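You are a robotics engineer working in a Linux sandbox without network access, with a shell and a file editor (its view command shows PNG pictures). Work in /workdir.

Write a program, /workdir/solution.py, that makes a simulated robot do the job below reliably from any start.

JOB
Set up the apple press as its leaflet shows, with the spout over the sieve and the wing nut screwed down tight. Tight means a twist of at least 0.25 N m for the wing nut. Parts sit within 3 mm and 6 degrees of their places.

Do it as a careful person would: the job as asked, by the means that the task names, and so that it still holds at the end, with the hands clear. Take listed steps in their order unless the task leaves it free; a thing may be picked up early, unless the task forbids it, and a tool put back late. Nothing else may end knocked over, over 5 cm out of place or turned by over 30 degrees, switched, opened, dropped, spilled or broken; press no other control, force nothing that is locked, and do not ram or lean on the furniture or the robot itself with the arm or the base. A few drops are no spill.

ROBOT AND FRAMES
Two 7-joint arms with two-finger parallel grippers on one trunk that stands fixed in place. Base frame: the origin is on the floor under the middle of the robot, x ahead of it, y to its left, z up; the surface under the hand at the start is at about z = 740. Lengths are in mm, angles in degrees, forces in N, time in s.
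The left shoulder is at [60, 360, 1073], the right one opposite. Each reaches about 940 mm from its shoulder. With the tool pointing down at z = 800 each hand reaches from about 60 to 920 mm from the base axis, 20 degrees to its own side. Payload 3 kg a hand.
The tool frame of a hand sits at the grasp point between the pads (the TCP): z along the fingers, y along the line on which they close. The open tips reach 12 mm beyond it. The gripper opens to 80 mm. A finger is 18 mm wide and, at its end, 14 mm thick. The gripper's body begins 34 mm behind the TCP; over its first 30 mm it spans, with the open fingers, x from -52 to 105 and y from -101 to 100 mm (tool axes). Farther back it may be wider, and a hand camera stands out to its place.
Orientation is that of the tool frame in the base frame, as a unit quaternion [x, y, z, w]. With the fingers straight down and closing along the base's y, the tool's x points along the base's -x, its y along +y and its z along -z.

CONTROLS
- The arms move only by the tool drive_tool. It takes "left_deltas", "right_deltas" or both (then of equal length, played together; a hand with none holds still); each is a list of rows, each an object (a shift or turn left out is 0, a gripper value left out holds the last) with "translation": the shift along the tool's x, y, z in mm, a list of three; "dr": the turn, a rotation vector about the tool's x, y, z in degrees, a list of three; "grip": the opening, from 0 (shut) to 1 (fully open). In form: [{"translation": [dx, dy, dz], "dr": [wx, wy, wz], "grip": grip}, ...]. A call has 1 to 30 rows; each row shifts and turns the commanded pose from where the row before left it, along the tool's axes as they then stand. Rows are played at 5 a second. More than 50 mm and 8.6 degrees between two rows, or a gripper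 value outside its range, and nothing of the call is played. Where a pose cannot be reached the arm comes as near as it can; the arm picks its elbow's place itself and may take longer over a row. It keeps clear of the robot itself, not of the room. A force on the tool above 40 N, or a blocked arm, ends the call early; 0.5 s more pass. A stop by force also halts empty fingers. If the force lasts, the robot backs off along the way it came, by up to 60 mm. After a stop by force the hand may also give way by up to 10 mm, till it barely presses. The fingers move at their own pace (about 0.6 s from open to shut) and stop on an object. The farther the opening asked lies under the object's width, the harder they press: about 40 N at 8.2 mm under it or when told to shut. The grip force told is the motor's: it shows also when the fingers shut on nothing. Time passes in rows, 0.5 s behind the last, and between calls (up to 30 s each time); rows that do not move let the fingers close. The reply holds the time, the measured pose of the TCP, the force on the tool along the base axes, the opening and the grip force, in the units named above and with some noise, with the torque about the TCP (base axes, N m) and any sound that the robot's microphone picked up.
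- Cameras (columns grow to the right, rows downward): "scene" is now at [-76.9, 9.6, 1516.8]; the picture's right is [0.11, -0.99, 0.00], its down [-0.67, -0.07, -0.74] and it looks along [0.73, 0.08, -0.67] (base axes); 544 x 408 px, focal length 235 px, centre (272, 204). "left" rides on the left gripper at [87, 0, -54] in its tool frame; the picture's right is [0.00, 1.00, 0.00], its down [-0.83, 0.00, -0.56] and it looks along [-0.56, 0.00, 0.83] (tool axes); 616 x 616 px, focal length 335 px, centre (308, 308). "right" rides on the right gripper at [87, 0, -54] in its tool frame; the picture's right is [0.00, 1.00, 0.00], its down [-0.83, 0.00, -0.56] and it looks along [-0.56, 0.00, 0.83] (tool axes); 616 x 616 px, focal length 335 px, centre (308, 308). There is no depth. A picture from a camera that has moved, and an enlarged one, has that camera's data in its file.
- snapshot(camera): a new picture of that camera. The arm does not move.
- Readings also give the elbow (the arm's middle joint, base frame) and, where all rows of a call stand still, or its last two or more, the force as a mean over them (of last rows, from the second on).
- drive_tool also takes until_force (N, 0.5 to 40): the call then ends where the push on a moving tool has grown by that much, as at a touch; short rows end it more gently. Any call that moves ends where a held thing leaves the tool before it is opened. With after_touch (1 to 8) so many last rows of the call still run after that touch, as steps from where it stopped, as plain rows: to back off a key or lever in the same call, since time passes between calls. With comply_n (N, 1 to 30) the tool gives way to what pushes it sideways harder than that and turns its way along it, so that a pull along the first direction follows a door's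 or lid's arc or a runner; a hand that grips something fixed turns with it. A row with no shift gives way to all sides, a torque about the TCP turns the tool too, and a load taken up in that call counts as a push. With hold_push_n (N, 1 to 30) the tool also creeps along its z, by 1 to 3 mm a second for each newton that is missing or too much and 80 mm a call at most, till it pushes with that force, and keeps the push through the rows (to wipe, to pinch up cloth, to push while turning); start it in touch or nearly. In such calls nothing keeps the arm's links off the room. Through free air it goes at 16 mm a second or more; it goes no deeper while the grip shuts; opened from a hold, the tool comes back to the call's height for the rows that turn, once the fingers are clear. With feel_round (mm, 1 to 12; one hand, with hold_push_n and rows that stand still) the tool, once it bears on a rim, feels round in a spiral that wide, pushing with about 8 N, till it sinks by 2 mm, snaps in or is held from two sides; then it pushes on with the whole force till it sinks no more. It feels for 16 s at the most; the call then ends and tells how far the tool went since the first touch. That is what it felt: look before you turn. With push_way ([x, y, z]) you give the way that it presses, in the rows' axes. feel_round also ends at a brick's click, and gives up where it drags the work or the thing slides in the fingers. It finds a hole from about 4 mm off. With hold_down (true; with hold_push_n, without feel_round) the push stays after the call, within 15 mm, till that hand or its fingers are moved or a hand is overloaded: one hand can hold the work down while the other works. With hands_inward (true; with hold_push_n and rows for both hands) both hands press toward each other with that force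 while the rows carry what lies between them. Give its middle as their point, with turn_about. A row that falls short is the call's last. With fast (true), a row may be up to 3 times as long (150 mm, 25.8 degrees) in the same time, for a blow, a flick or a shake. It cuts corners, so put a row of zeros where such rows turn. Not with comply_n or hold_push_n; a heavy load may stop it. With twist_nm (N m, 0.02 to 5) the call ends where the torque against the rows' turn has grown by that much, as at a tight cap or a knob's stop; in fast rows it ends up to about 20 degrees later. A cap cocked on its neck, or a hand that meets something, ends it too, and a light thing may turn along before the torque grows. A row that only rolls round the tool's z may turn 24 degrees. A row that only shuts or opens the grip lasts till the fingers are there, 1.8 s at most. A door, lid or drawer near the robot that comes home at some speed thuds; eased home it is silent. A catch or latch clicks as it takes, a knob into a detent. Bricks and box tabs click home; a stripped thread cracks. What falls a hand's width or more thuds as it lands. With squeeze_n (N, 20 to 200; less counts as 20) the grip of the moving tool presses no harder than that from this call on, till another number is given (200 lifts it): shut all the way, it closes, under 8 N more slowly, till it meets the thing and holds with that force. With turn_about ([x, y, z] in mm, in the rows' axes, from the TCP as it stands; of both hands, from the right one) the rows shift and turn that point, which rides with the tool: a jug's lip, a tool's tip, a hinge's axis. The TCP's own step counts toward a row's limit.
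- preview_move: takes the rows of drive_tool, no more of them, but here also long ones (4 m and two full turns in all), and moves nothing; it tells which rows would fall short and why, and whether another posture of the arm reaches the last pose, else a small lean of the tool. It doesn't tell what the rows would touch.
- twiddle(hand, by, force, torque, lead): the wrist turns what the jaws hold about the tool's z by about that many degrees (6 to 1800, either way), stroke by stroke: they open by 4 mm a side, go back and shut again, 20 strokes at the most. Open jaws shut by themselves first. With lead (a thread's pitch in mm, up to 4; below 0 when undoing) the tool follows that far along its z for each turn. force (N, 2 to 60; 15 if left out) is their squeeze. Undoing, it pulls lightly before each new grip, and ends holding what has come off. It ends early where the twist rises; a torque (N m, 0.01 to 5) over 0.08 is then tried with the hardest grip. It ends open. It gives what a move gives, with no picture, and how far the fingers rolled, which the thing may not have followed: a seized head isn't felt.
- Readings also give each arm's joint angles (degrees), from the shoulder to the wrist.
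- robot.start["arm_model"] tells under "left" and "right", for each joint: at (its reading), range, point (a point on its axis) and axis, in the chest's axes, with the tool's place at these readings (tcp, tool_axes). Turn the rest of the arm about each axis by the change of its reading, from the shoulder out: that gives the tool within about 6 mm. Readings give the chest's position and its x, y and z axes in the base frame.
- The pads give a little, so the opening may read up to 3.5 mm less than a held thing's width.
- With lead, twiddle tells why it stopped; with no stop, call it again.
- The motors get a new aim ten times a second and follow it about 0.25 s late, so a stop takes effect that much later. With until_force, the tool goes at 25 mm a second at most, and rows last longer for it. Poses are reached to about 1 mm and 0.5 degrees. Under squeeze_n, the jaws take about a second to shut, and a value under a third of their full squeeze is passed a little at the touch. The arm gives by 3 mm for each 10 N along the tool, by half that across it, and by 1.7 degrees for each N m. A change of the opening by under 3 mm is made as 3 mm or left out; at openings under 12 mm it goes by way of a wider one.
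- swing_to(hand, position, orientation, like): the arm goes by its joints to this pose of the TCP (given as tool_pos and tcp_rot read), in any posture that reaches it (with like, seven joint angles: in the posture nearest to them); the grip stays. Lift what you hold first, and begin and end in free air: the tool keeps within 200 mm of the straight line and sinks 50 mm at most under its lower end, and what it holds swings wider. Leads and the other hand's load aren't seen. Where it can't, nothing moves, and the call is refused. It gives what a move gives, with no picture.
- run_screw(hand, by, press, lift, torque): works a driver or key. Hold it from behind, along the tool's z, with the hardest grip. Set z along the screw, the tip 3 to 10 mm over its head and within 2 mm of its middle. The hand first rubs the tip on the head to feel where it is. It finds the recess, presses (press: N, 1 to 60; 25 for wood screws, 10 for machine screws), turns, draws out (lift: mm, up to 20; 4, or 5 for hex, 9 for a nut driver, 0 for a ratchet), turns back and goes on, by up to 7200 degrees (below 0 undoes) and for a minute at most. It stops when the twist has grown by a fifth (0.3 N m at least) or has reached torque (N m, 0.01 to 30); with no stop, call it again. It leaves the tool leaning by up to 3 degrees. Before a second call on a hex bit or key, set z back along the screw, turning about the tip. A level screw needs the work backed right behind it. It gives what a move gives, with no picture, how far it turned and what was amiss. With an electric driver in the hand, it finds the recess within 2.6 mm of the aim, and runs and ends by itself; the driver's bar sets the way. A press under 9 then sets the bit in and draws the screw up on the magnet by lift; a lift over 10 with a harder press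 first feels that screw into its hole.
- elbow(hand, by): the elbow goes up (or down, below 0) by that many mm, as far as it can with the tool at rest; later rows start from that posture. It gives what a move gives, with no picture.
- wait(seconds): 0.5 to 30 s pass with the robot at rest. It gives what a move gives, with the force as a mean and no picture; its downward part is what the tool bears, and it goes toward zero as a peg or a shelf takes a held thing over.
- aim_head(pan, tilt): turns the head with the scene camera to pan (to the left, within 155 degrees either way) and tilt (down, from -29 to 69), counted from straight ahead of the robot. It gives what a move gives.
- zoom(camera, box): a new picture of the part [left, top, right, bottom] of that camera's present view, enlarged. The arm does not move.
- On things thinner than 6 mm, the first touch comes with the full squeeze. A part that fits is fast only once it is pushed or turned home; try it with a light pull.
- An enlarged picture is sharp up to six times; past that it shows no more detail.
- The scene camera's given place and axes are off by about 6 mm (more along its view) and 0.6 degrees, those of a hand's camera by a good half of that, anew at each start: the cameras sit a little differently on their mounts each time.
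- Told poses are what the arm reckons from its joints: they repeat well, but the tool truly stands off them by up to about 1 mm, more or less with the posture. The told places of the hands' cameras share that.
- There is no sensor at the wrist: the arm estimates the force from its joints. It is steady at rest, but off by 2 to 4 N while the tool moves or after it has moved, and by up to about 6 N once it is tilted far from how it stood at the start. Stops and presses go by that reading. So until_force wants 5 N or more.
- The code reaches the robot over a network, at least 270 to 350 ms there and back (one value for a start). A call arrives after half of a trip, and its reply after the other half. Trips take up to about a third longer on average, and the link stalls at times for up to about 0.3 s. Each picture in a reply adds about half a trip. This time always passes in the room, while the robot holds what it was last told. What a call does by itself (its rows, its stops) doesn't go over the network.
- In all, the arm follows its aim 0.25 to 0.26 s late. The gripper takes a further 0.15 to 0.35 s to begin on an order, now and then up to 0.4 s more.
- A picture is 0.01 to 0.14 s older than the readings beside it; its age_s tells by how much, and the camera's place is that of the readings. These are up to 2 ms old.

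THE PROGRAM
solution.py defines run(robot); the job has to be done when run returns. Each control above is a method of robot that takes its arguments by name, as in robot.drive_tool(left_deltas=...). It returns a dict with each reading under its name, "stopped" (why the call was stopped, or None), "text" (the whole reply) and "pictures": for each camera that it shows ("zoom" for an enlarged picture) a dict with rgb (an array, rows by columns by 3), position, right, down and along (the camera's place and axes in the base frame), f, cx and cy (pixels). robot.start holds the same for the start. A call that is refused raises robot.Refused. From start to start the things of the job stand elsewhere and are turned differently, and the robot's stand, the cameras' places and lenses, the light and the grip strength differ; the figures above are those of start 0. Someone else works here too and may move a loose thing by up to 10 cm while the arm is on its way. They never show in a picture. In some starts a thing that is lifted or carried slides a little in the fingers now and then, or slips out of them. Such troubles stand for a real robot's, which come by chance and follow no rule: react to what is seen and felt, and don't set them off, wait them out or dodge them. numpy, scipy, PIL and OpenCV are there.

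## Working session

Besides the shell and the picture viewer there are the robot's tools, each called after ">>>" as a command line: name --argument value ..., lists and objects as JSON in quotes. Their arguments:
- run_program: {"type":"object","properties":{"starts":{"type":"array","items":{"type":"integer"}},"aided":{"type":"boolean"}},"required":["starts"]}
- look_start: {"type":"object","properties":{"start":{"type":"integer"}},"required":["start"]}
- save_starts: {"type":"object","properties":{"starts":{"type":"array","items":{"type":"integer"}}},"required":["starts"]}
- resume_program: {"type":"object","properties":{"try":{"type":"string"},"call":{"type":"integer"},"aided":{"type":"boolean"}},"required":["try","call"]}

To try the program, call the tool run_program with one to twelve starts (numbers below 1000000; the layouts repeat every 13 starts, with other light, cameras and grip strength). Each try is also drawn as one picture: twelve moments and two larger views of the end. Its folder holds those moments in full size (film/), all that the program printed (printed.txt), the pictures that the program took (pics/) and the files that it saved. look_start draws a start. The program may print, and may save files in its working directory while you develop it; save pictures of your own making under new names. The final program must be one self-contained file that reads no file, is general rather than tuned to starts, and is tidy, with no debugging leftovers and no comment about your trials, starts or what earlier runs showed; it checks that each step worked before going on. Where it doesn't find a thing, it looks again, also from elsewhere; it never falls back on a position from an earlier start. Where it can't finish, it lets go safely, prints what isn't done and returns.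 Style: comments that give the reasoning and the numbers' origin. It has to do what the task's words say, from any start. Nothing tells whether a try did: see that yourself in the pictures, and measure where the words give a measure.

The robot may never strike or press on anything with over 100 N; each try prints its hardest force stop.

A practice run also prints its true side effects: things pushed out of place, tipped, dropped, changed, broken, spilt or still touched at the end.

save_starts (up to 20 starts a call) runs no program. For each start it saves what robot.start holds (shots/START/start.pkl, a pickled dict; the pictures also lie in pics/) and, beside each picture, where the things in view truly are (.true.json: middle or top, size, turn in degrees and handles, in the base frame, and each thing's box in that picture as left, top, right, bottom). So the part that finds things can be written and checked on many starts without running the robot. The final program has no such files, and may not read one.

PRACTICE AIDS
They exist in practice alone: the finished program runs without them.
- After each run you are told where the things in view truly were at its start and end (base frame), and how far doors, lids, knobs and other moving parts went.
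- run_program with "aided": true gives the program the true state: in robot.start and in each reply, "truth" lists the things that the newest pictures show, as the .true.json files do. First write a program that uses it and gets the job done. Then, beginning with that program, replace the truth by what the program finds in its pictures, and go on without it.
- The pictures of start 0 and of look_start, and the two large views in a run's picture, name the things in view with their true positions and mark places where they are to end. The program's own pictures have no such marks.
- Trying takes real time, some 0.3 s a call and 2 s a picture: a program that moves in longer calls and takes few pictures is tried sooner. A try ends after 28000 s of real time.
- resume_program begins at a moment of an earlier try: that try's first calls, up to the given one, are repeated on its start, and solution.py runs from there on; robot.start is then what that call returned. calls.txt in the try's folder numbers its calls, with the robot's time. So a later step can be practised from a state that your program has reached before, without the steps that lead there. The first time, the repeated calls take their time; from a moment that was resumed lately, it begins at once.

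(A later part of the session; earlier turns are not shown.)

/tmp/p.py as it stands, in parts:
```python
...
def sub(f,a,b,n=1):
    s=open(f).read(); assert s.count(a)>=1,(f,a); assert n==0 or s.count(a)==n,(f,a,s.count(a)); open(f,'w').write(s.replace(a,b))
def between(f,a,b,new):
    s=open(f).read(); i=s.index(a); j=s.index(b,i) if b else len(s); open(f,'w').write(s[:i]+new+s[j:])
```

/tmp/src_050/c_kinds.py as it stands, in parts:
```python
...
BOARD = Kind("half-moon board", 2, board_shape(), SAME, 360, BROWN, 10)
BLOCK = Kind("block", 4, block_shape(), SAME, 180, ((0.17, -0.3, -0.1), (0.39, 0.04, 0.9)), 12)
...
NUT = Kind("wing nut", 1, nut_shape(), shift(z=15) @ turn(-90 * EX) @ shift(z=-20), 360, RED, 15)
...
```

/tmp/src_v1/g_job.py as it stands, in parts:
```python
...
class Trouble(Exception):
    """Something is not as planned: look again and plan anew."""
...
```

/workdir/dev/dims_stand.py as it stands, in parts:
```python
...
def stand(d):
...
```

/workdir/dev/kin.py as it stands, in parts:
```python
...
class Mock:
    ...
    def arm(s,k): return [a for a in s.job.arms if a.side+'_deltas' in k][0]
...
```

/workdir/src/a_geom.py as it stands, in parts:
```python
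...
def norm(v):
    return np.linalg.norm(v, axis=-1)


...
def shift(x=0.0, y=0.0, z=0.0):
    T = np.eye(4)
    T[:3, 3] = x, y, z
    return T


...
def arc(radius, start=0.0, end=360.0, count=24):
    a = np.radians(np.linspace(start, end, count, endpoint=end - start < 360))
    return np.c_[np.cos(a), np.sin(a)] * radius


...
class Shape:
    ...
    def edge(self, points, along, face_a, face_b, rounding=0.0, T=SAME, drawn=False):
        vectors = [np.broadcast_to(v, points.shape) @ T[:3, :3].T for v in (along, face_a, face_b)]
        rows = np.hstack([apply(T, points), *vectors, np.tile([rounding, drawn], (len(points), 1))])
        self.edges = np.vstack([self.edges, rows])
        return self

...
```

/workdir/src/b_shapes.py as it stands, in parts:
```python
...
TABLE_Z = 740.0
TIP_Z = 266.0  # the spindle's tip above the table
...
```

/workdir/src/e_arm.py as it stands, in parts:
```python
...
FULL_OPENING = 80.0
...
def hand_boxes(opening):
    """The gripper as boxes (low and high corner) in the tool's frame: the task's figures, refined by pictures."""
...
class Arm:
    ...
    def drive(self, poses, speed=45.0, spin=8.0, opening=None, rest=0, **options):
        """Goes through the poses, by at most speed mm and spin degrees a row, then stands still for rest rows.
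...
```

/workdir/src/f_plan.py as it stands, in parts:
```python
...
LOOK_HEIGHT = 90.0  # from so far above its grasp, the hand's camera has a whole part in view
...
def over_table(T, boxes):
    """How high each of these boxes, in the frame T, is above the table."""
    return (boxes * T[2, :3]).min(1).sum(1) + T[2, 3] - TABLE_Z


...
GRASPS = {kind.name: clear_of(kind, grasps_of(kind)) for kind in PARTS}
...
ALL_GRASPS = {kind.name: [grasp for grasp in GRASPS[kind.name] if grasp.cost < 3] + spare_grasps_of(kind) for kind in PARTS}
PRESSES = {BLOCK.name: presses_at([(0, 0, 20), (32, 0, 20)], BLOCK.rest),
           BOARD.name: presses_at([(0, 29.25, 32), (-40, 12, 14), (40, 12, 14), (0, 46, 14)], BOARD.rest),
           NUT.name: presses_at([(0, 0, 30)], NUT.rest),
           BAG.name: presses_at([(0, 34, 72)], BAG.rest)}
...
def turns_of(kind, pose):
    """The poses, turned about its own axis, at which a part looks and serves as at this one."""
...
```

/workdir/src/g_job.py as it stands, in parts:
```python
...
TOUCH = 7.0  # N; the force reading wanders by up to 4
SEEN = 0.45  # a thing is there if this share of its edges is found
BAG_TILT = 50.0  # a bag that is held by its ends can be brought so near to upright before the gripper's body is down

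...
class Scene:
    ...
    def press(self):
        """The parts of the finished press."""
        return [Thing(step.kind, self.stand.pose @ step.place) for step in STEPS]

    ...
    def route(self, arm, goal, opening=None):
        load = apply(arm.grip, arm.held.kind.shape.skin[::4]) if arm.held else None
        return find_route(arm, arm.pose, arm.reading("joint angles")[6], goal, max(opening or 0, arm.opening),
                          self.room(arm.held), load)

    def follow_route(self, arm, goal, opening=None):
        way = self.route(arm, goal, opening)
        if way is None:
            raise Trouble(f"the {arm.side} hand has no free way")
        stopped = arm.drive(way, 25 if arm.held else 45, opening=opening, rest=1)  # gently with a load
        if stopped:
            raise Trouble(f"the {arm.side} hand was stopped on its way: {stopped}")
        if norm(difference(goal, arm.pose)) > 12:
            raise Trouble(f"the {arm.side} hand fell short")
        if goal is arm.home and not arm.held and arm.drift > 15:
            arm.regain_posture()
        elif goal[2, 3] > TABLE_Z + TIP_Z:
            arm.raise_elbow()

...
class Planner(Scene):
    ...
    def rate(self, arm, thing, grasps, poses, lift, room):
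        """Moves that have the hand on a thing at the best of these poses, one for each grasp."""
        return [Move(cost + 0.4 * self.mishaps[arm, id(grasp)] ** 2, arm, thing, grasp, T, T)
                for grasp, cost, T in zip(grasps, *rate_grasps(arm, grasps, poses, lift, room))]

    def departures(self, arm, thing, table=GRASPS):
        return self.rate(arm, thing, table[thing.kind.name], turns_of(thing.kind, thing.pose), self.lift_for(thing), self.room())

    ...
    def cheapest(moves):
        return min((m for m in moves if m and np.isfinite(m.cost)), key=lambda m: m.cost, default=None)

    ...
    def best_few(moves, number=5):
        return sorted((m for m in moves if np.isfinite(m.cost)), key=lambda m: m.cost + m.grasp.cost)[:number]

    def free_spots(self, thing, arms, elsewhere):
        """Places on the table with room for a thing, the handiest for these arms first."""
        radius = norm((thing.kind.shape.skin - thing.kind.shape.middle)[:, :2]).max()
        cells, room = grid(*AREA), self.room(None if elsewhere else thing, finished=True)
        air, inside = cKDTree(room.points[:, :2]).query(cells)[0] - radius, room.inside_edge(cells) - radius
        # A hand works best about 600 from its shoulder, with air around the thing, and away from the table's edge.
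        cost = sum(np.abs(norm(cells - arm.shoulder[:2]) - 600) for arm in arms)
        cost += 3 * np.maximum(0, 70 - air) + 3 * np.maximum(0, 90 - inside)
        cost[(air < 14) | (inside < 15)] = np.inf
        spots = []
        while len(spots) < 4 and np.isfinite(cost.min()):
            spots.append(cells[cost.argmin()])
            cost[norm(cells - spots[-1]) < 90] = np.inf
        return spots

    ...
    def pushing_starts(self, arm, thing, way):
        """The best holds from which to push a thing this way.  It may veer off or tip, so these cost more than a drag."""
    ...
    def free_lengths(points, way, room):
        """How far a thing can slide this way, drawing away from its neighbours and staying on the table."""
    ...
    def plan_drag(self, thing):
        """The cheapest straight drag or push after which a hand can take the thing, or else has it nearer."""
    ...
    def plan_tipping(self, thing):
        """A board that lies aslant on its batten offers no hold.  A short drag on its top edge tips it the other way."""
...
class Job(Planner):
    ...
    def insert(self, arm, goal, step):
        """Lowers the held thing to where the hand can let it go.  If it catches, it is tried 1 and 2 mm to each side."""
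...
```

```bash
cd /workdir; cat src/e_arm.py; cat dev/kinwedge.py; cat dev/build.py
```

```text
# ======================================================================================
# The arms.
# ======================================================================================
DOWN = pose_of([-EX, EY, -EZ])  # the tool with its fingers straight down, closing along y
CAMERA = pose_of([EY, (-0.8269, 0, -0.5624), (-0.5624, 0, 0.8269)], (86.6, 0, -53.5))  # as told, in the tool's frame
FULL_OPENING = 80.0
ARM_MARGIN = 10.0  # of air around the balls that stand for the arm, which are on the generous side


def hand_boxes(opening):
    """The gripper as boxes (low and high corner) in the tool's frame: the task's figures, refined by pictures."""
    boxes = [((-19, -101, -50), (19, 101, -34)), ((-25, -101, -75), (25, 101, -50)),  # the body, wider farther back
             ((-31, -101, -108), (31, 101, -75)), ((-53, -17, -87), (-18, 17, -46)),  # and the box on its side
             ((74, -14, -86), (110, 14, -49)), ((18, -7, -86), (74, 7, -56))]  # the camera and its stalk
    for sign in (1, -1):  # each finger: its end, and the root that slants outward
        for half_width, inner, outer, z0, z1 in ((8.75, 0, 14, -6, 12), (10.5, 1, 20, -20, -6), (10.5, 1, 26, -34, -20)):
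            y0, y1 = sorted((sign * (opening / 2 + inner), sign * (opening / 2 + outer)))
            boxes.append(((-half_width, y0, z0), (half_width, y1, z1)))
    return np.array(boxes, float)


def hand_view(picture, tool, mount, opening):
    """The view of a hand camera.  Its own fingers and the body's lower end hide a part of it."""
    return View(picture, tool @ mount, hand_boxes(opening)[[0, 6, 7, 8, 9, 10, 11]] + [[-1.2], [1.2]], mount)


class Chain:
    """An arm's joints, for many postures at once."""

    def __init__(self, model, chest):
        self.told = np.array(model["at"], float)
        self.low, self.high = np.array(model["range"], float).T
        self.points = apply(chest, model["point"])
        self.axes = unit(np.array(model["axis"]) @ chest[:3, :3].T)
        self.tool = chest @ pose_of(model["tool_axes"], model["tcp"])

    def forward(self, q):
        """Each joint's point and axis, and the tool's pose."""
        angles = np.radians(q - self.told)[:, :, None, None]
        T, points, axes = np.tile(SAME, (len(q), 1, 1)), [], []
        for k, (point, axis) in enumerate(zip(self.points, self.axes)):
            points.append(T[:, :3, :3] @ point + T[:, :3, 3])
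            axes.append(T[:, :3, :3] @ axis)
            K = np.array([[0, -axis[2], axis[1]], [axis[2], 0, -axis[0]], [-axis[1], axis[0], 0]])
            joint = np.tile(SAME, (len(q), 1, 1))
            joint[:, :3, :3] += np.sin(angles[:, k]) * K + (1 - np.cos(angles[:, k])) * (K @ K)
            joint[:, :3, 3] = point - joint[:, :3, :3] @ point
            T = T @ joint
        return np.stack(points, 1), np.stack(axes, 1), T @ self.tool

    def solve(self, poses, q, rounds):
        """Damped least squares from the postures q on, with a weak pull toward the elbow standing up.
        The last joint is left unbounded.  Returns the postures and how far (mm) each still falls short."""
        lever = 250.0  # mm that weigh as much as a radian
        for _ in range(rounds + 1):
            points, axes, tool = self.forward(q)
            error = np.c_[(poses - tool)[:, :3, 3] / lever, np.radians(rotvec_of(poses @ inv(tool)))]
            J = np.concatenate([np.cross(axes, tool[:, None, :3, 3] - points) / lever, axes], 2)
            pull = -np.radians(q) * (0, 0, 0.1, 0, 0.05, 0, 0)
            rest = error - np.einsum("nji,nj->ni", J, pull)
            step = pull + (J @ np.linalg.solve(J.transpose(0, 2, 1) @ J + 1e-3 * np.eye(6), rest[..., None]))[..., 0]
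            q = q + np.degrees(step * np.minimum(1, 0.4 / np.maximum(np.abs(step).max(1, keepdims=True), 1e-9)))
            q[:, :6] = np.clip(q[:, :6], self.low[:6] + 3, self.high[:6] - 3)
        return q, norm(error) * lever

    def postures(self, poses):
        """The posture that the robot will about take at each pose, and how strained it is (inf: out of reach)."""
        # The search starts from the told posture, swung toward the pose and rolled like it.
        q = np.tile(self.told, (len(poses), 1))
        swing = heading(poses[:, :3, 3] - self.points[0]) - heading(self.tool[:3, 3] - self.points[0])
        q[:, 0] += swing * np.sign(self.axes[0, 2])
        quaternion = Rotation.from_matrix((poses @ inv(self.tool))[:, :3, :3]).as_quat()
        q[:, 6] += (2 * np.degrees(np.arctan2(quaternion[:, 2], quaternion[:, 3])) - swing) * np.sign(self.axes[6, 2])
        q, short = self.solve(poses, q, 22)
        middle = (self.low[6] + self.high[6]) / 2
        q[:, 6] = wrap(q[:, 6] - middle) + middle
        room = np.minimum(q - self.low, self.high - q)
        room[:, 3] = np.minimum(room[:, 3], q[:, 3] - 27)  # at 27 degrees the elbow is straight
        strain = (np.maximum(0, 1 - room / 40) ** 2).sum(1) * 2 + (q[:, 4] / 120) ** 2 + ((q[:, 6] - middle) / 400) ** 2
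        return q, np.where((short < 1.5) & (room.min(1) > 6) & (room[:, 6] > 12), strain, np.inf)


class Trouble(Exception):
    """Something is not as planned: look again and plan anew."""


class Link:
    """The robot, with its latest readings."""

    def __init__(self, robot):
        self.robot = robot
        self.readings = dict(robot.start)

    def call(self, control, **arguments):
        try:
            reply = getattr(self.robot, control)(**arguments)
        except self.robot.Refused as refusal:
            raise Trouble(f"the robot refused {control}: {refusal}") from refusal
        self.readings.update(reply)
        return reply


class Arm:
    def __init__(self, link, side):
        self.link, self.side = link, side
        self.sign = 1 if side == "left" else -1
        start = link.robot.start
        self.chain = Chain(start["arm_model"][side], pose_of(start["chest axes"], start["chest position"]))
        self.shoulder = self.chain.points[0]
        self.home = shift(430, self.sign * 490, 1110) @ DOWN  # above all things, and out of the other arm's way
        self.margin = ARM_MARGIN
        self.mount, self.offset = CAMERA, np.zeros(3)  # the camera on the hand; its told place against the tool's
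        self.stand = None  # the stand's pose as this arm reckons it
        self.held = self.grasp = self.grip = None  # the thing in the hand, how it was taken, its pose in the tool's frame

    def reading(self, name):
        return np.array(self.link.readings[f"{self.side}_{name}"], float)

    @property
    def pose(self):
        return pose_of(Rotation.from_quat(self.reading("tcp_rot")).as_matrix().T, self.reading("tool_pos"))

    @property
    def opening(self):
        return float(self.reading("opening"))

    @property
    def holding(self):
        """Whether the thing is still between the fingers.  The pads give by up to 3.5 mm."""
        return self.opening > max(self.grasp.width - 6, 0.8)

    @property
    def free_roll(self):
        """How far the last joint lets the hand turn clockwise and back, with 14 degrees to spare."""
        q7 = self.reading("joint angles")[6]
        room = self.chain.high[6] - q7 - 14, q7 - self.chain.low[6] - 14
        return room if self.chain.axes[6] @ self.chain.tool[:3, 2] > 0 else room[::-1]

    def spheres(self, q):
        """The arm from the gripper's neck to the elbow as balls: their middles for each posture, and their radii.
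        The forearm's bar and the wrist's lobe stand out toward the robot's middle."""
        points, axes, tool = self.chain.forward(q)
        neck = [(0, 0, -150), (0, 0, -200), (0, 0, -245), (55, 0, -125), (-55, 0, -125)]
        wrist, back, inward = points[:, 4], self.sign * axes[:, 4], -self.sign * axes[:, 5]
        forearm = [(0, 0), (0, 75), (60, 85), (120, 80), (170, 10), (240, 0), (310, 0)]
        middles = [tool[:, :3, :3] @ p + tool[:, :3, 3] for p in neck]
        middles += [wrist + a * back + b * inward for a, b in forearm] + [points[:, 3]]
        return np.stack(middles, 1), np.array([48, 48, 48, 28, 28, 60, 58, 42, 42, 62, 62, 62, 78])

    def drive(self, poses, speed=45.0, spin=8.0, opening=None, rest=0, **options):
        """Goes through the poses, by at most speed mm and spin degrees a row, then stands still for rest rows.
        Returns why the robot stopped early, or None."""
        rows, last = [], self.pose
        for goal in poses:
            start, step = last, difference(goal, last)
            count = int(max(1, np.ceil(norm(step[:3]) / speed), np.ceil(norm(step[3:]) / spin)))
            for k in range(1, count + 1):
                here = nudged(start, step * k / count)
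                delta, last = inv(last) @ here, here
                rows.append({"translation": delta[:3, 3].tolist(), "dr": rotvec_of(delta).tolist()})
        return self.play(rows, opening, rest, **options)

    def creep_to(self, goal):
        """Friction may leave the arm 1.5 mm short of a near goal.  It is then sent on, aiming beyond by half of that."""
        short = np.zeros(3)
        for _ in range(3):
            self.drive([shift(*short / 2) @ goal], speed=2, rest=2)
            short = (goal - self.pose)[:3, 3] * (1, 1, 0)
            if norm(short) < 0.8:
                return

    @property
    def drift(self):
        """Wide turns of the hand let the shoulder drift from the posture that the plans reckon with: by so many degrees."""
        return np.abs(self.reading("joint angles") - self.planned_posture())[:3].max()

    def planned_posture(self):
        return self.chain.postures(self.pose[None])[0][0]

    def raise_elbow(self):
        sunk = self.chain.forward(self.planned_posture()[None])[0][0, 3, 2] - self.reading("elbow")[2]
        if sunk > 15:
            self.link.call("elbow", hand=self.side, by=float(sunk))

    def regain_posture(self):
        """The hand may stray by 200 mm meanwhile, so this is done at home alone."""
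        try:
            self.link.call("swing_to", hand=self.side, position=self.reading("tool_pos").tolist(),
                           orientation=self.reading("tcp_rot").tolist(), like=self.planned_posture().tolist())
        except Trouble:
            self.raise_elbow()

    def roll(self, angle, spin=24.0, **options):
        """Turns the hand about its own z: clockwise, seen from above."""
        count = int(abs(angle) / spin) + 1
        return self.play([{"dr": [0.0, 0.0, angle / count]} for _ in range(count)], **options)

    def play(self, rows, opening=None, rest=0, **options):
        rows = rows + [{"translation": [0.0, 0.0, 0.0]} for _ in range(rest)]
        if opening is not None:
            rows[0]["grip"] = float(np.clip(opening / FULL_OPENING, 0, 1))
        for first in range(0, len(rows), 30):  # a call takes 30 rows
            stopped = self.link.call("drive_tool", **{f"{self.side}_deltas": rows[first:first + 30]}, **options)["stopped"]
            if self.held and not self.holding:
                raise Trouble(f"a {self.held.kind.name} slipped out of the fingers")
            if stopped:
                return stopped
        return None


# kinwedge.py first last kinds...   parts that have dropped and lie against the stand's base
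__name__='x'; exec(open('/workdir/dev/kin.py').read())
def wedge(name,n):
    kind=KINDS[name]; k=[s.kind for s in STEPS].index(kind)
    job=make(n); rng=np.random.default_rng(n+100*k)
    for s in STEPS[:k]:
        t=[t for t in job.loose() if t.kind is s.kind][0]; t.pose=job.stand.pose@s.place; job.built.append(t)
    thing=[t for t in job.loose() if t.kind is kind][0]; room=job.room(thing); b=job.stand.middle
    job.things=[t for t in job.things if t is thing or t in job.built or t.kind is not kind]
    for _ in range(300):
        R=np.eye(4); R[:3,:3]=Rotation.random(random_state=rng).as_matrix(); T=righted(kind,toppled(kind,toppled(kind,R)))
        if lean_of(kind,T)<22: T=kind.rest
        way=arc(1.0,count=360)[rng.integers(360)]; j=rng.integers(12); P=job.landings(kind,T,[b[:2]])[j]; pts=apply(P,kind.shape.skin[::2]); st=cKDTree(np.vstack([t.points for t in [job.stand]+job.built]))
        for d in range(260,60,-2):
            if st.query(pts+np.r_[way*d,0])[0].min()<3.5: break
        thing.pose=shift(*way*d)@P
        if room.tree.query(thing.points[::2])[0].min()>1.5 and room.inside_edge(thing.points[::9]).min()>0: return job,thing
    return None,None
if len(sys.argv)>3:
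  for name in sys.argv[3:]:
    kind=KINDS[name]; tally=Counter()
    for n in range(int(sys.argv[1]),int(sys.argv[2])):
        job,thing=wedge(name,n)
        if not job: continue
        job.plan_fetch=lambda:None
        first=f"{lean_of(kind,thing.pose):.0f} y{thing.pose[2,1]:.1f} at{apply(inv(job.stand.pose),thing.middle)[:2].round()} d{min(norm((thing.middle-a.shoulder)[:2]) for a in job.arms):.0f}"; res='many'; t=time.time(); again=0
        for _ in range(9):
            try: job.advance()
            except KeyboardInterrupt: break
            except Trouble as e:
                again+=1
                if again>1 or any(a.held for a in job.arms): res='FAIL '+str(e); break
            if thing in job.built or kind is BOARD and not job.move.grasp.width and abs(norm((job.move.goal-job.move.source)[:3,3])-22)<.1: res='ok'; break
        tally[res[:4]]+=1
        if res!='ok' or len(job.out)>5 or time.time()-t>60: print(name,n,first,res,f'{time.time()-t:.0f}s',*job.out[:5],flush=True)
    print(name,dict(tally),flush=True)
import sys,glob
def source(names=None):
    fs=sorted(glob.glob('/workdir/src/*.py'))
    if names: fs=[f for f in fs if f.split('/')[-1][0] in names]
    return ''.join(open(f).read() for f in fs)
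if __name__=='__main__':
    s=source()
    for t in sys.argv[1:]: s+='\n'+open(t).read()
    open('/workdir/solution.py','w').write(s.rstrip()+'\n')
```

```bash
cd /workdir; pkill -f kinwedge.py; cat /tmp/w1.txt /tmp/w2.txt | tail -8 | cut -c1-200; awk '/def plan_drag/,/def plan_tipping/' dev/keep/final_061.py; sed -n 276,292p src/g_job.py; cat dev/kin.py; cat dev/dry.py
```

```text
bag 11 90 y-1.0 at[132.   8.] d737 FAIL no hand can get at a pulp bag 23s
bag {'ok': 12, 'FAIL': 2, 'many': 2}
nut 1 90 y-0.0 at[ -3. 102.] d584 FAIL no hand can get at a wing nut 43s
nut 3 90 y-0.0 at[-104.  102.] d484 FAIL no hand can get at a wing nut 59s
board 1 138 y0.7 at[114.  97.] d699 ok 79s drag-board@6:l8.0/0.1(13s) ->138 drag-board@6:l7.8/0.3(20s) ->138 drag-board@6:l8.0/0.3(23s)
board {'ok': 16}
block {'ok': 16}
pan 1 179 y-0.0 at[ 170. -102.] d781 many 51s aside-block@2:r0.1/0.0(11s) drag-pan@2:r30.9/0.0 ->179 aside-board@2:l1.1/0.4(7s) drag-pan@2:r31.8/0.8
    def plan_drag(self, thing):
        """The cheapest straight drag or push after which a hand can take the thing."""
        moves, room, finished = [], self.room(thing), self.room(thing, finished=True)
        points, grasps = thing.points[::5], (ALL_GRASPS if thing.fallen else GRASPS)[thing.kind.name]
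        for arm in self.arms if points[:, 2].min() < TABLE_Z + 4 else ():
            starts = None
            for angle in span(75, 25):
                way = apply(turn(angle * EZ), unit((arm.shoulder - thing.middle) * (1, 1, 0)))
                if starts is None or thing.fallen:
                    starts = self.shoving_starts(arm, thing, way)
                for length in (50, 100, 150) if starts else ():
                    air = np.array([room.tree.query(points + way * gone)[0].min() for gone in np.linspace(0, length, 11)])
                    if (air < np.minimum(8, air[0] + np.linspace(0, 0.2 * length, 11))).any():
                        continue  # it has to draw away from its neighbours
                    poses = [shift(*way * length * part) for part in (0.33, 0.67, 1)]
                    move = next((m for m in starts if all(
                        self.cheapest(self.rate(arm, thing, [m.grasp], [T @ m.source], LOOK_HEIGHT, room)) for T in poses)), None)
                    if move:
                        goal = poses[-1] @ move.source
                        after = self.rate(arm, thing, grasps, turns_of(thing.kind, goal), LOOK_HEIGHT, finished)
                        after = min(20, *(m.cost + m.grasp.cost for m in after))
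                        moves.append(move._replace(cost=move.cost + after + length / 100, goal=goal))
        return self.cheapest(moves)

    def plan_tipping(self, thing):
    @staticmethod
    def joined(starts, ends):
        """The moves from each start to the end with the same grasp."""
        return [a._replace(cost=a.cost + b.cost + a.grasp.cost, goal=b.goal) for a, b in zip(starts, ends)]

    @staticmethod
    def cheapest(moves):
        return min((m for m in moves if m and np.isfinite(m.cost)), key=lambda m: m.cost, default=None)

    @staticmethod
    def best_few(moves, number=5):
        return sorted((m for m in moves if np.isfinite(m.cost)), key=lambda m: m.cost + m.grasp.cost)[:number]

    def free_spots(self, thing, arms, elsewhere):
        """Places on the table with room for a thing, the handiest for these arms first."""
        radius = norm((thing.kind.shape.skin - thing.kind.shape.middle)[:, :2]).max()
        cells, room = grid(*AREA), self.room(None if elsewhere else thing, finished=True)
# kinematic dry run of the planner: kin.py first last [random]
exec(open('/workdir/dev/common.py').read())
clutter=lambda *a:JOB[0].clutter
JOB=[None]
class Mock:
    class Refused(Exception): pass
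    def __init__(s,start): s.start=start; s.job=None; s.rows=0
    def arm(s,k): return [a for a in s.job.arms if a.side+'_deltas' in k][0]
    def drive_tool(s,**k):
        a=s.arm(k); T=a.pose; q7=a.reading('joint angles')[6]; o=a.opening; P=[]
        for r in k[a.side+'_deltas']:
            T=T@shift(*r.get('translation',(0,0,0)))@turn(np.array(r.get('dr',(0,0,0)),float)); P.append(T); o=r['grip']*80 if 'grip' in r else o; s.rows+=1
        if o==0 and s.job.move: o=s.job.move.grasp.width
        q,st=a.chain.postures(np.array(P)); q[:,6]=np.unwrap(np.r_[q7,q[:,6]],period=360)[1:]
        stop='touch' if s.job.move and not s.job.move.grasp.width and 'until_force' in k and len(P)==1 else None
        return {a.side+'_tool_pos':T[:3,3],a.side+'_tcp_rot':Rotation.from_matrix(T[:3,:3]).as_quat(),a.side+'_opening':o,a.side+'_joint angles':q[-1],'stopped':stop}
Arm.raise_elbow=Arm.regain_posture=lambda s:None
def locate(kind,T,*a,**k): return T,1.0
class Dry(Job):
    def look(s,arm): return None
    def measure_grip(s,*a): return True
    def measured(s,thing,views): return thing.pose if not s.checks or s.checks<4 or thing.kind is not BAG else thing.pose
    def look_around(s,*a): return s.arms[0],[]
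    def true_up(s): s.checks=0
    def search(s,thing):
        if lean_of(thing.kind,thing.pose)>1:
            m=thing.middle; T=righted(thing.kind,toppled(thing.kind,thing.pose)); s.out.append(f'->{lean_of(thing.kind,T):.0f}')
            if lean_of(thing.kind,T)<4: T=flat_pose(0,0,0,yaw_of(T@inv(thing.kind.rest)))@thing.kind.rest
            thing.pose=s.landings(thing.kind,T,[m[:2]])[0]
        return s.arms[0]
    def inspect(s): pass
    def overview(s): return []
    def still_there(s,*a): return True
    def screw(s): s.tight=True
    def plan(s,step):
        t=time.time(); m,final=super().plan(step); t=time.time()-t
        if len(s.out)>14: raise KeyboardInterrupt
        if any(v>7 for v in s.mishaps.values()): s.out.append('noroute%d'%sum(v>7 for v in s.mishaps.values()))
        if m and (not final or m.cost>4): s.out.append(f"{'' if final else 'aside-' if m.grasp.width else 'drag-'}{m.thing.kind.name.split()[-1]}@{len(s.built)}:{m.arm.side[0]}{m.cost:.1f}/{m.grasp.cost:.1f}"+(f"({t:.0f}s)" if t>6 else ''))
        return m,final
def make(n,random=False):
    f=SURVEYS[n%13]; truth,log,start=pickle.load(open(f,'rb')); robot=Mock(start); job=Dry(robot); robot.job=JOB[0]=job; job.out=[]
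    job.top,job.clutter=pickle.load(open(f[:-4]+'_clutter.pkl','rb'))
    tp=true_poses(truth); job.things=[Thing(KINDS[k],T) for k,T in sorted(tp,key=lambda e:e[0]!='stand')]; job.stand=job.things[0]
    job.layout=int(f.split('start')[1].split('/')[0])%13
    for a in job.arms: a.stand=job.stand.pose; a.drive([a.home])
    if random:
        rng=np.random.default_rng(n); inside=ndimage.distance_transform_edt(np.pad(job.top,1))[1:-1,1:-1]*CELL
        for t in job.things[1:]*2:
            tree=cKDTree(job.room(t).points[:,:2]); c=t.middle; old=t.pose
            for _ in range(60):
                t.pose=shift(*c[:2]+rng.uniform(-130,130,2))@turn(rng.uniform(0,360)*EZ)@shift(*-c[:2])@old; p=t.points[::7,:2]
                ij=np.clip(((p-(AREA[0][0],AREA[1][0]))/CELL).astype(int),0,np.array(inside.shape)-1)
                far=780 if t.kind in(BEAKER,SIEVE,PLATE) else 900
                if tree.query(p)[0].min()>28 and inside[tuple(ij.T)].min()>15 and min(norm((t.middle-a.shoulder)[:2]) for a in job.arms)<far and t.middle[0]>490: break
            else: t.pose=old
    return job
if __name__=='__main__':
    import builtins
    for n in range(int(sys.argv[1]),int(sys.argv[2])):
        job=make(n,len(sys.argv)>3); t=time.time(); msgs=Counter(); print=lambda s:msgs.update([f"{len(job.built)}{s[14:]}"])
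        try: job.assemble(); res='ok'
        except (Trouble,KeyboardInterrupt) as e:
            res='FAIL '+' '.join(f"{t.middle[:2].round()} d{min(norm((t.middle-a.shoulder)[:2]) for a in job.arms):.0f} r{wrap(yaw_of(t.pose)-heading(t.middle-min(job.arms,key=lambda a:norm(t.middle-a.shoulder)).shoulder)):.0f}" for t in job.loose() if t.kind is STEPS[len(job.built)].kind)
        builtins.print(n,f'L{job.layout}',res,f"{time.time()-t:.0f}s rows {job.link.robot.rows}",*job.out[:9],dict(msgs) or '',flush=True)
# dry.py run:state ...   plays the planner on from a saved state, until one more step is built
__name__='x'; exec(open('/workdir/dev/kin.py').read())
ALLK={k.name:k for k in (STAND,)+PARTS}
def dry_state(path):
    st=pickle.load(open(path,'rb')); robot=Mock(st['start']); job=Dry(robot); robot.job=job; job.out=[]
    job.things=[Thing(ALLK[n],T) for n,T in st['things']]; job.built=[job.things[k] for k in st['built']]
    job.stand=job.things[0]; job.top,job.clutter=st['top'],st['clutter']
    for a in job.arms: a.stand=job.stand.pose; a.drive([a.home])
    return job
for arg in sys.argv[1:]:
    r,n=arg.split(':'); job=dry_state(glob.glob(f'/workdir/runs/{r}*/state_{n}.pkl')[0]); k=len(job.built); t=time.time(); res='many'
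    for _ in range(6):
        try: job.advance()
        except Trouble as e:
            job.out.append(str(e)[:20])
            if len(job.out)>2 and job.out[-1]==job.out[-2] or any(a.held for a in job.arms): res='FAIL '+str(e); break
        if len(job.built)>k: res='ok'; break
    print(arg,res,f'{time.time()-t:.0f}s',*job.out,flush=True)
```

```bash
cd /workdir/src; cat > /tmp/ed1.py <<'EOF'
import sys; sys.path.insert(0,'/workdir/dev')
from p import *
between('g_job.py','    def plan_drag(self, thing):','    def plan_tipping(self, thing):','''    def plan_drag(self, thing):
        """The cheapest straight drag or push after which a hand can take the thing, or else has it plainly handier."""
        moves, room, finished = [], self.room(thing), self.room(thing, finished=True)
        points, grasps = thing.points[::3], (ALL_GRASPS if thing.fallen else GRASPS)[thing.kind.name]
        if points[:, 2].min() > TABLE_Z + 4:
            return None

        def bother(moved):
            off_reach = min(abs(norm((moved.mean(0) - arm.shoulder)[:2]) - HANDY_REACH) for arm in self.arms)
            return off_reach + 3 * max(0, HANDY_AIR - finished.tree.query(moved)[0].min())

        # What is tall or has fallen over would tip, roll or jam under the fingers, and is not dragged by its top.
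        low = thing.kind in (BLOCK, BOARD, NUT) and not thing.fallen
        on_top = {arm: self.best_few(self.departures(arm, thing, PRESSES)) if low else [] for arm in self.arms}
        for way in np.c_[arc(1.0, count=20), np.zeros(20)]:
            lengths = self.free_lengths(points, way, room)
            starts = [m for arm in self.arms if lengths for m in on_top[arm] or self.pushing_starts(arm, thing, way)]
            for length in lengths:
                poses = [shift(*way * length * part) for part in (0.33, 0.67, 1)]
                move = next((m for m in self.best_few(starts, 10) if all(
                    self.cheapest(self.rate(m.arm, thing, [m.grasp], [T @ m.source], LOOK_HEIGHT, room)) for T in poses)), None)
                if move:
                    goal, gain = poses[-1] @ move.source, bother(points) - bother(points + way * length)
                    after = min(m.cost + m.grasp.cost for arm in self.arms
                                for m in self.rate(arm, thing, grasps, turns_of(thing.kind, goal), LOOK_HEIGHT, finished))
                    after = min(after, 30 - gain / 50 if gain > 25 else np.inf)
                    moves.append(move._replace(cost=move.cost + after + length / 100, goal=goal))
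        return self.cheapest(moves)

''')
sub('g_job.py','''        # A hand works best about 600 from its shoulder, with air around the thing, and away from the table's edge.
        cost = sum(np.abs(norm(cells - arm.shoulder[:2]) - 600) for arm in arms)
        cost += 3 * np.maximum(0, 70 - air) + 3 * np.maximum(0, 90 - inside)''','''        cost = sum(np.abs(norm(cells - arm.shoulder[:2]) - HANDY_REACH) for arm in arms)
        cost += 3 * np.maximum(0, HANDY_AIR - air) + 3 * np.maximum(0, 90 - inside)  # and well away from the table's edge''',1)
sub('g_job.py','''BAG_TILT = 50.0''','''HANDY_REACH, HANDY_AIR = 600.0, 70.0  # a hand works best so far from its shoulder, and with so much air around a thing
BAG_TILT = 50.0''',1)
EOF
python3 /tmp/ed1.py; cat ../dev/p.py; grep -n "HANDY" g_job.py; awk 'length>130{print FILENAME": "FNR}' *.py; cat ../dev/common.py | head -30
```

```text
import re
def sub(f,a,b,n=1):
    s=open(f).read(); assert s.count(a)>=1,(f,a); assert n==0 or s.count(a)==n,(f,a,s.count(a)); open(f,'w').write(s.replace(a,b))
def between(f,a,b,new):
    s=open(f).read(); i=s.index(a); j=s.index(b,i) if b else len(s); open(f,'w').write(s[:i]+new+s[j:])
27:HANDY_REACH, HANDY_AIR = 600.0, 70.0  # a hand works best so far from its shoulder, and with so much air around a thing
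295:        cost = sum(np.abs(norm(cells - arm.shoulder[:2]) - HANDY_REACH) for arm in arms)
296:        cost += 3 * np.maximum(0, HANDY_AIR - air) + 3 * np.maximum(0, 90 - inside)  # and well away from the table's edge
389:            off_reach = min(abs(norm((moved.mean(0) - arm.shoulder)[:2]) - HANDY_REACH) for arm in self.arms)
390:            return off_reach + 3 * max(0, HANDY_AIR - finished.tree.query(moved)[0].min())
import sys; sys.path.insert(0,'/workdir/dev')
from build import source
exec(compile(source(),'src','exec'))
import pickle,glob,json,time
from PIL import Image
np.set_printoptions(precision=2,suppress=True,linewidth=170)
def tile(L,out='/tmp/m.png',cols=3,size=None):
    if size: L=[cv2.resize(np.ascontiguousarray(i),(size,size*i.shape[0]//i.shape[1]),interpolation=cv2.INTER_AREA) for i in L]
    cols=min(cols,len(L)); h=max(i.shape[0] for i in L); w=max(i.shape[1] for i in L)
    W=np.zeros((h*((len(L)+cols-1)//cols),w*cols,3),np.uint8)
    for k,i in enumerate(L): W[h*(k//cols):h*(k//cols)+i.shape[0],w*(k%cols):w*(k%cols)+i.shape[1]]=i
    Image.fromarray(W).save(out)
def toolpose(r,h): return pose_of(Rotation.from_quat(r[h+'_tcp_rot']).as_matrix().T,r[h+'_tool_pos'])
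NAMES={'press stand':'stand','juice beaker':'beaker','juice sieve':'sieve','drip pan':'pan','slatted cage':'cage','apple pulp bag':'bag','half-moon board':'board','pressing block':'block','pressure plate':'plate','wing nut':'nut'}
def true_poses(truth):
    out=[]
    for t in truth:
        n=NAMES.get(t['name']); 
        if not n: continue
        x,y,_=t['centre']; yaw=t['yaw']; z=t['foot_top_z'][0]
        T={'stand':flat_pose(x,y,z,yaw+90)@shift(30),'pan':flat_pose(x,y,z,yaw-90)@shift(-10.5),'bag':flat_pose(x,y,z,yaw)@shift(0,-27),'board':flat_pose(x,y,z,yaw)@shift(0,-27.3),
           'nut':flat_pose(x,y,z+15,yaw-180)@turn(-90*EX)@shift(0,0,-20)}.get(n,flat_pose(x,y,z,yaw))
        out.append((n,T))
    return out
SURVEYS=sorted(glob.glob('/workdir/runs/01[12]_start*/survey.pkl'))
def draw(view,things,rgb,scale=1):
    im=cv2.resize(np.ascontiguousarray(rgb),None,fx=scale,fy=scale,interpolation=cv2.INTER_CUBIC)
    for sh,T in things:
        P,n,w,d=outline(sh,T,view,[t for t in things if t[1] is not T])
        for p,ww in zip((view.project(P)+.5)*scale-.5,w): cv2.circle(im,tuple((p*16).astype(int)),14,(0,255,255) if ww>0.41 else (255,0,255),-1,cv2.LINE_AA,4)
```

```bash
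cd /workdir/src; cat > /tmp/ed2.py <<'EOF'
import sys; sys.path.insert(0,'/workdir/dev')
from p import *
sub('g_job.py','''    def follow_route(self, arm, goal, opening=None):
        way = self.route(arm, goal, opening)
        if way is None:
            raise Trouble(f"the {arm.side} hand has no free way")
        stopped = arm.drive(way, 25 if arm.held else 45, opening=opening, rest=1)  # gently with a load
        if stopped:
            raise Trouble(f"the {arm.side} hand was stopped on its way: {stopped}")
''','''    def may_meet_spindle(self, T):
        """Whether a hand at T, which spans 120 to each side, could meet the stand if that had been moved by 100."""
        return bool(self.stand and norm((T - self.stand.pose)[:2, 3]) < 220
                    and over_table(T, hand_boxes(FULL_OPENING)).min() < TIP_Z + 10)

    def follow_route(self, arm, goal, opening=None):
        """Goes briskly, but gently with a load, and by touch where an empty hand comes down beside the press."""
        way = self.route(arm, goal, opening)
        if way is None:
            raise Trouble(f"the {arm.side} hand has no free way")
        for wary, leg in itertools.groupby(way, lambda T: not arm.held and self.may_meet_spindle(T)):
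            options = {"until_force": 3 * TOUCH} if wary else {}
            stopped = arm.drive(leg, 25 if arm.held else 45, opening=opening, rest=1, **options)
            if stopped:
                raise Trouble(f"the {arm.side} hand was stopped on its way: {stopped}")
''',1)
EOF
python3 /tmp/ed2.py; grep -n "TIP_Z" *.py | head -3; cd ../dev; export OMP_NUM_THREADS=1; (timeout 560 python3 kinwedge.py 0 16 bag > /tmp/w1.txt 2>&1 &) ; timeout 560 python3 dry.py 062_start110:292; timeout 400 python3 kin.py 0 13; cat /tmp/w1.txt
```

```text
b_shapes.py:6:TIP_Z = 266.0  # the spindle's tip above the table
b_shapes.py:13:    s.solid(arc(6, count=8), 80, TIP_Z).rod(6, 100, 190, step=5)
g_job.py:84:                    and over_table(T, hand_boxes(FULL_OPENING)).min() < TIP_Z + 10)
062_start110:292 ok 58s aside-block@5:l0.0/0.0(26s) drag-bag@5:l8.3/1.0(22s) ->90 aside-bag@5:r1.4/1.0
0 L0 ok 105s rows 1427 aside-cage@2:r0.9/0.5(23s) drag-block@2:r3.9/0.5(13s) drag-block@2:r31.1/0.3(12s) aside-board@7:r2.7/0.5 drag-block@11:r1.6/1.0(10s) 
1 L1 ok 34s rows 1181 noroute1 aside-board@7:l1.7/0.5 noroute1 
2 L3 ok 32s rows 1134 aside-bag@5:l4.3/3.2 
3 L10 ok 35s rows 1252 aside-pan@2:l2.1/0.0 aside-bag@5:l5.1/3.2 
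4 L12 ok 30s rows 1062 
5 L2 ok 33s rows 1111 
6 L7 ok 44s rows 1255 drag-block@2:l4.7/0.5(12s) aside-block@11:l3.3/0.1 
7 L9 ok 42s rows 1198 noroute1 aside-pan@2:l2.1/0.0(9s) noroute1 aside-board@7:r1.7/0.1 
8 L11 ok 30s rows 1154 aside-bag@5:l1.9/0.3 
bag 2 90 y-1.0 at[-192.   79.] d793 ok 67s drag-bag@4:r36.8/0.3(10s) ->90 aside-board@4:l1.3/0.5(35s) drag-bag@4:r9.6/1.0(18s) ->90
bag 5 90 y-1.0 at[149.  35.] d784 FAIL no hand can get at a pulp bag 114s drag-bag@4:l36.5/0.3(7s) ->90 drag-bag@4:l36.0/1.0(11s) ->90
bag 11 90 y-1.0 at[132.   8.] d737 FAIL no hand can get at a pulp bag 25s
bag {'ok': 14, 'FAIL': 2}
```

```bash
cd /workdir; cat dev/mk.sh; cat dev/x_one.py; cat dev/x_run.py; cat dev/x_log.py | head -80; ls runs/062_start110/; tail -12 runs/062_start110/printed.txt | cut -c1-200
```

```text
#!/bin/bash
# mk.sh tail [run call]
cd /workdir; cp dev/$1.py /tmp/tail.py
if [ -n "$2" ]; then f=$(ls /workdir/runs/$2*/state_$3.pkl); sed -i "s#^RESUME=None#RESUME='$f'#" /tmp/tail.py; fi
python3 dev/build.py dev/x_log.py /tmp/tail.py && python3 -m pyflakes solution.py 2>/dev/null | grep -v redefinition; python3 -c "import ast;ast.parse(open('solution.py').read())"
RESUME=None
class Done(Exception): pass
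_acc=Job.accept
def accept(self,*a):
    r=_acc(self,*a)
    if r: raise Done()
    return r
Job.accept=accept
def run(robot):
    try:
        job=load_state(robot,RESUME); job.assemble(); job.withdraw()
    except Done: log('== done one')
    except Exception:
        log(traceback.format_exc()); print(traceback.format_exc()[-300:])
    log('== end cpu',round(time.process_time()))
RESUME=None
_run=run
def run(robot):
    try:
        if RESUME:
            job=load_state(robot,RESUME); job.assemble(); job.withdraw()
        else: _run(robot)
    except Exception:
        log(traceback.format_exc()); print(traceback.format_exc()[-300:])
    log('== end cpu',round(time.process_time()))
import re,pickle,time,os,traceback
np.set_printoptions(precision=2,suppress=True,linewidth=200)
LOG=open('log.txt','w'); NCALL=[0]; JOB=[None]; TRUTH=[None]; os.makedirs('fits',exist_ok=True)
def log(*a): print(*a,file=LOG,flush=True)
_call=Link.call
def call(self,control,**k):
    r=_call(self,control,**k); NCALL[0]+=1
    side='left' if ('left_deltas' in k or 'left' in (k.get('camera'),k.get('hand'))) else 'right'
    for p in r.get('pictures',{}).values(): p['_n']=NCALL[0]
    if r.get('truth') and control in('snapshot','zoom'): TRUTH[0]=r['truth']; pickle.dump(r['truth'],open(f'fits/{NCALL[0]:04d}_truth.pkl','wb'))
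    if control in('snapshot','zoom'): log(f"{NCALL[0]:4d} {control} {side} {k.get('box','')}"); return r
    o={a:b for a,b in k.items() if not a.endswith('deltas')}; R=self.readings
    log(f"{NCALL[0]:4d} t={R['clock']:.0f} {control[:5]} {side[0]} n={len(k.get(side+'_deltas',[]))} {o or ''} p={R[side+'_tool_pos']} F={R[side+'_wrist_force']} M={R[side+'_ft_torque']} o={R[side+'_opening']} g={R[side+'_grasp_force']} q7={R[side+'_joint angles'][6]} q={R[side+'_joint angles'][:3]}",'STOP '+r['stopped'][:70] if r.get('stopped') else '',['sound '+l for l in r['text'].split('\n') if re.search('sound|thud|heard|click|crack',l)] or '')
    return r
Link.call=call
ALLK={k.name:k for k in (STAND,)+PARTS}
_fit=fit
def fit(shape,T,views,spread,others=(),frame=None,**k):
    X,share=_fit(shape,T,views,spread,others,frame,**k)
    name=[n for n,kk in ALLK.items() if kk.shape is shape]; name=name[0].split()[-1] if name else 'x'
    if len(views)==1:
        F=SAME if frame is None else frame; d=difference(X,T); d=np.r_[d[:3]@F[:3,:3],d[3:]@F[:3,:3]]
        log(f"     fit {name} share={share:.2f} d={d} at={X[:3,3]} yaw={yaw_of(X):.1f} tilt={tilt_of(X):.1f}")
        v=views[0]; im=np.clip(v.rgb-25,0,255).astype(np.uint8).copy()
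        P,n,w,dr=outline(shape,X,v,others)
        for p,ww in zip(v.project(P),w): cv2.circle(im,tuple((p*16).astype(int)),12,(0,255,255) if ww>0.41 else (255,0,255),-1,cv2.LINE_AA,4)
        tag=f'fits/{NCALL[0]:04d}_{name}'; tag+='b' if os.path.exists(tag+'.jpg') else ''
        if NCALL[0]>43:
            cv2.imwrite(tag+'.jpg',im[::-1,::-1,::-1])
            pickle.dump(dict(pose=v.pose,f=v.f,centre=v.centre,free=np.packbits(v.free),X=X,T=T,frame=frame,share=share,others=[([n for n,kk in ALLK.items() if kk.shape is sh][0],P) for sh,P in others],pic=getattr(v,'pic',None)),open(tag+'.pkl','wb'))
    return X,share
def save_state(job):
    st=dict(things=[(t.kind.name,t.pose) for t in job.things],built=[job.things.index(t) for t in job.built],move=job.move and (job.arms.index(job.move.arm),job.things.index(job.move.thing)),top=job.top,clutter=job.clutter,
        arms=[(a.mount,a.offset,a.stand,job.things.index(a.held) if a.held else None,a.grasp and tuple(a.grasp),a.grip) for a in job.arms],
        start=job.link.robot.start if False else START[0],readings={k:v for k,v in job.link.readings.items() if k not in('pictures','truth')},n=NCALL[0])
    pickle.dump(st,open(f'state_{NCALL[0]}.pkl','wb')); log('STATE',NCALL[0])
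START=[None]
class Shim:
    def __init__(s,robot,start): s._r=robot; s.start=start
    def __getattr__(s,n): return getattr(s._r,n)
def load_state(robot,path):
    st=pickle.load(open(path,'rb')); START[0]=st['start']; NCALL[0]=st['n']
    job=Job(Shim(robot,st['start'])); job.link.readings.update(st['readings']); job.link.readings.update({k:v for k,v in robot.start.items() if k!='pictures'})
    job.things=[Thing(ALLK[n],T) for n,T in st['things']]; job.built=[job.things[k] for k in st['built']]
    if st['move']: job.move=Move(0,job.arms[st['move'][0]],job.things[st['move'][1]],None,None,None)
    job.stand=job.things[0]; job.top,job.clutter=st['top'],st['clutter']
    for a,(m,o,s,h,g,gr) in zip(job.arms,st['arms']):
        a.mount,a.offset,a.stand,a.grip=m,o,s,gr; a.held=None if h is None else job.things[h]; a.grasp=g and Grasp(*g)
    return job
def wrap_method(name,before=None):
    f=getattr(Job,name)
    def g(self,*a,**k):
        if START[0] is None:
            START[0]=dict(self.link.robot.start); START[0]['pictures']={c:{**p,'rgb':np.zeros(p['rgb'].shape[:2]+(0,),np.uint8)} for c,p in START[0]['pictures'].items()}
        if before: before(self,*a,**k)
        try: return f(self,*a,**k)
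        except Trouble as e:
            if not hasattr(e,'seen'): e.seen=1; log('TROUBLE',name,e)
            raise
    setattr(Job,name,g)
def gidx(m):
    for L in (ALL_GRASPS,PRESSES):
        for i,g in enumerate(L.get(m.thing.kind.name,())):
            if g is m.grasp: return i
def lm(tag): return lambda s,m,*a,**k: log(f"== {tag} {m.thing.kind.name} {m.arm.side} g{gidx(m)} cost={m.cost:.1f} from {m.source[:3,3]} yaw {yaw_of(m.source):.0f} to {m.goal[:3,3]} yaw {yaw_of(m.goal):.0f} cpu={time.process_time():.0f}")
wrap_method('advance',lambda s,*a: save_state(s))
wrap_method('take',lm('take')); wrap_method('drag',lm('drag'))
wrap_method('insert',lambda s,arm,goal,*a: log('== put',goal[:3,3],round(yaw_of(goal),1)))
wrap_method('survey'); wrap_method('search',lambda s,t,*a: log('== search',t.kind.name))
_calibrate=calibrate
def calibrate(*a):
    r=_calibrate(*a); log('calib',difference(r[0],CAMERA),r[1][:3,3],yaw_of(r[1]),r[2]); return r

_drive=Arm.drive
def drive(self,poses,*a,**k):
    r=_drive(self,poses,*a,**k)
    if len(poses) and not r: log('     err',difference(self.pose,poses[-1]).round(1))
    return r
Arm.drive=drive

calls.txt
conf_159.pkl
conf_256.pkl
film
film.png
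find_146.pkl
find_241.pkl
fits
log.txt
pics
printed.txt
solution.py
state_114.pkl
state_130.pkl
state_137.pkl
state_191.pkl
state_208.pkl
state_221.pkl
state_232.pkl
state_292.pkl
state_325.pkl
state_358.pkl
state_391.pkl
state_424.pkl
state_45.pkl
state_62.pkl
state_79.pkl
state_86.pkl
state_93.pkl
Looking again: a pulp bag slipped out of the fingers.
Looking again: a pulp bag slipped out of the fingers.
Looking again: no hand can get at a pulp bag.
Looking again: no hand can get at a pulp bag.
Looking again: no hand can get at a pulp bag.
Looking again: no hand can get at a pulp bag.
Giving up: no hand can get at a pulp bag. Not done: placing a pulp bag, placing a half-moon board, placing a half-moon board, placing a block, placing a block, placing a block, placing a block, placin
```

```bash
cd /workdir; bash dev/mk.sh x_one 062_start110 292; grep -c . solution.py
```

```text
2138
```

>>> resume_program --try "062_start110" --call 292 --aided true

```text
start 110: the program ran to its end; ended at 792 s after 1 calls; force stops 0; side effects: none; picture: runs/063_start110/film.png
truly, at the start (base frame, mm): press stand middle [595.0, 104.0, 873.0], turned -88.0 degrees; juice beaker middle [516.0, 264.0, 765.0], turned -101.0 degrees; juice sieve middle [827.0, 326.0, 753.0], turned 124.0 degrees; drip pan middle [666.0, 341.0, 751.0], turned -99.0 degrees; slatted cage middle [740.0, -86.0, 780.0], turned -166.0 degrees; apple pulp bag middle [717.0, 511.0, 776.0], turned 134.0 degrees; half-moon board middle [637.0, -245.0, 756.0], turned -95.0 degrees; apple pulp bag middle [958.0, 343.0, 776.0], turned 2.0 degrees; half-moon board middle [696.0, -429.0, 756.0], turned -147.0 degrees; pressing block middle [790.0, 81.0, 750.0], turned -24.0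 degrees; pressing block middle [533.0, -253.0, 750.0], turned -166.0 degrees; pressing block middle [620.0, -111.0, 750.0], turned -69.0 degrees; pressing block middle [759.0, -255.0, 750.0], turned 169.0 degrees; pressure plate middle [513.0, -346.0, 750.0], turned 137.0 degrees; wing nut middle [526.0, 383.0, 755.0], turned -83.0 degrees; press leaflet middle [968.0, -23.0, 873.0], turned -88.0 degrees
truly, at the end (base frame, mm): press stand middle [595.0, 104.0, 873.0], turned -88.0 degrees; juice beaker middle [522.0, 102.0, 783.0], turned -130.0 degrees; juice sieve middle [522.0, 103.0, 803.0], turned 111.0 degrees; drip pan middle [614.0, 105.0, 831.0], turned -89.0 degrees; slatted cage middle [626.0, 104.0, 863.0], turned -107.0 degrees; apple pulp bag middle [599.0, 105.0, 859.0], turned 89.0 degrees; half-moon board middle [637.0, -245.0, 756.0], turned -95.0 degrees; apple pulp bag middle [607.0, -24.0, 765.0], turned -170.0 degrees; half-moon board middle [696.0, -429.0, 756.0], turned -147.0 degrees; pressing block middle [803.0, 279.0, 750.0], turned -24.0 degrees; pressing block middle [533.0, -253.0, 750.0], turned -166.0 degrees; pressing block middle [620.0, -111.0, 750.0], turned -69.0 degrees; pressing block middle [759.0, -255.0, 750.0], turned 169.0 degrees; pressure plate middle [513.0, -346.0, 750.0], turned 137.0 degrees; wing nut middle [526.0, 383.0, 755.0], turned -83.0 degrees; press leaflet middle [968.0, -23.0, 873.0], turned -88.0 degrees
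oute
    stopped = arm.drive(leg, 25 if arm.held else 45, opening=opening, rest=1, **options)
  File "solution.py", line 2406, in drive
    if len(poses) and not r: log('     err',difference(self.pose,poses[-1]).round(1))
       ~~~^^^^^^^
TypeError: object of type 'itertools._grouper' has no len()
```

```bash
cd /workdir; sed -i 's/stopped = arm.drive(leg, 25/stopped = arm.drive(list(leg), 25/' src/g_job.py; bash dev/mk.sh x_one 062_start110 292
```

```text
(no output)
```

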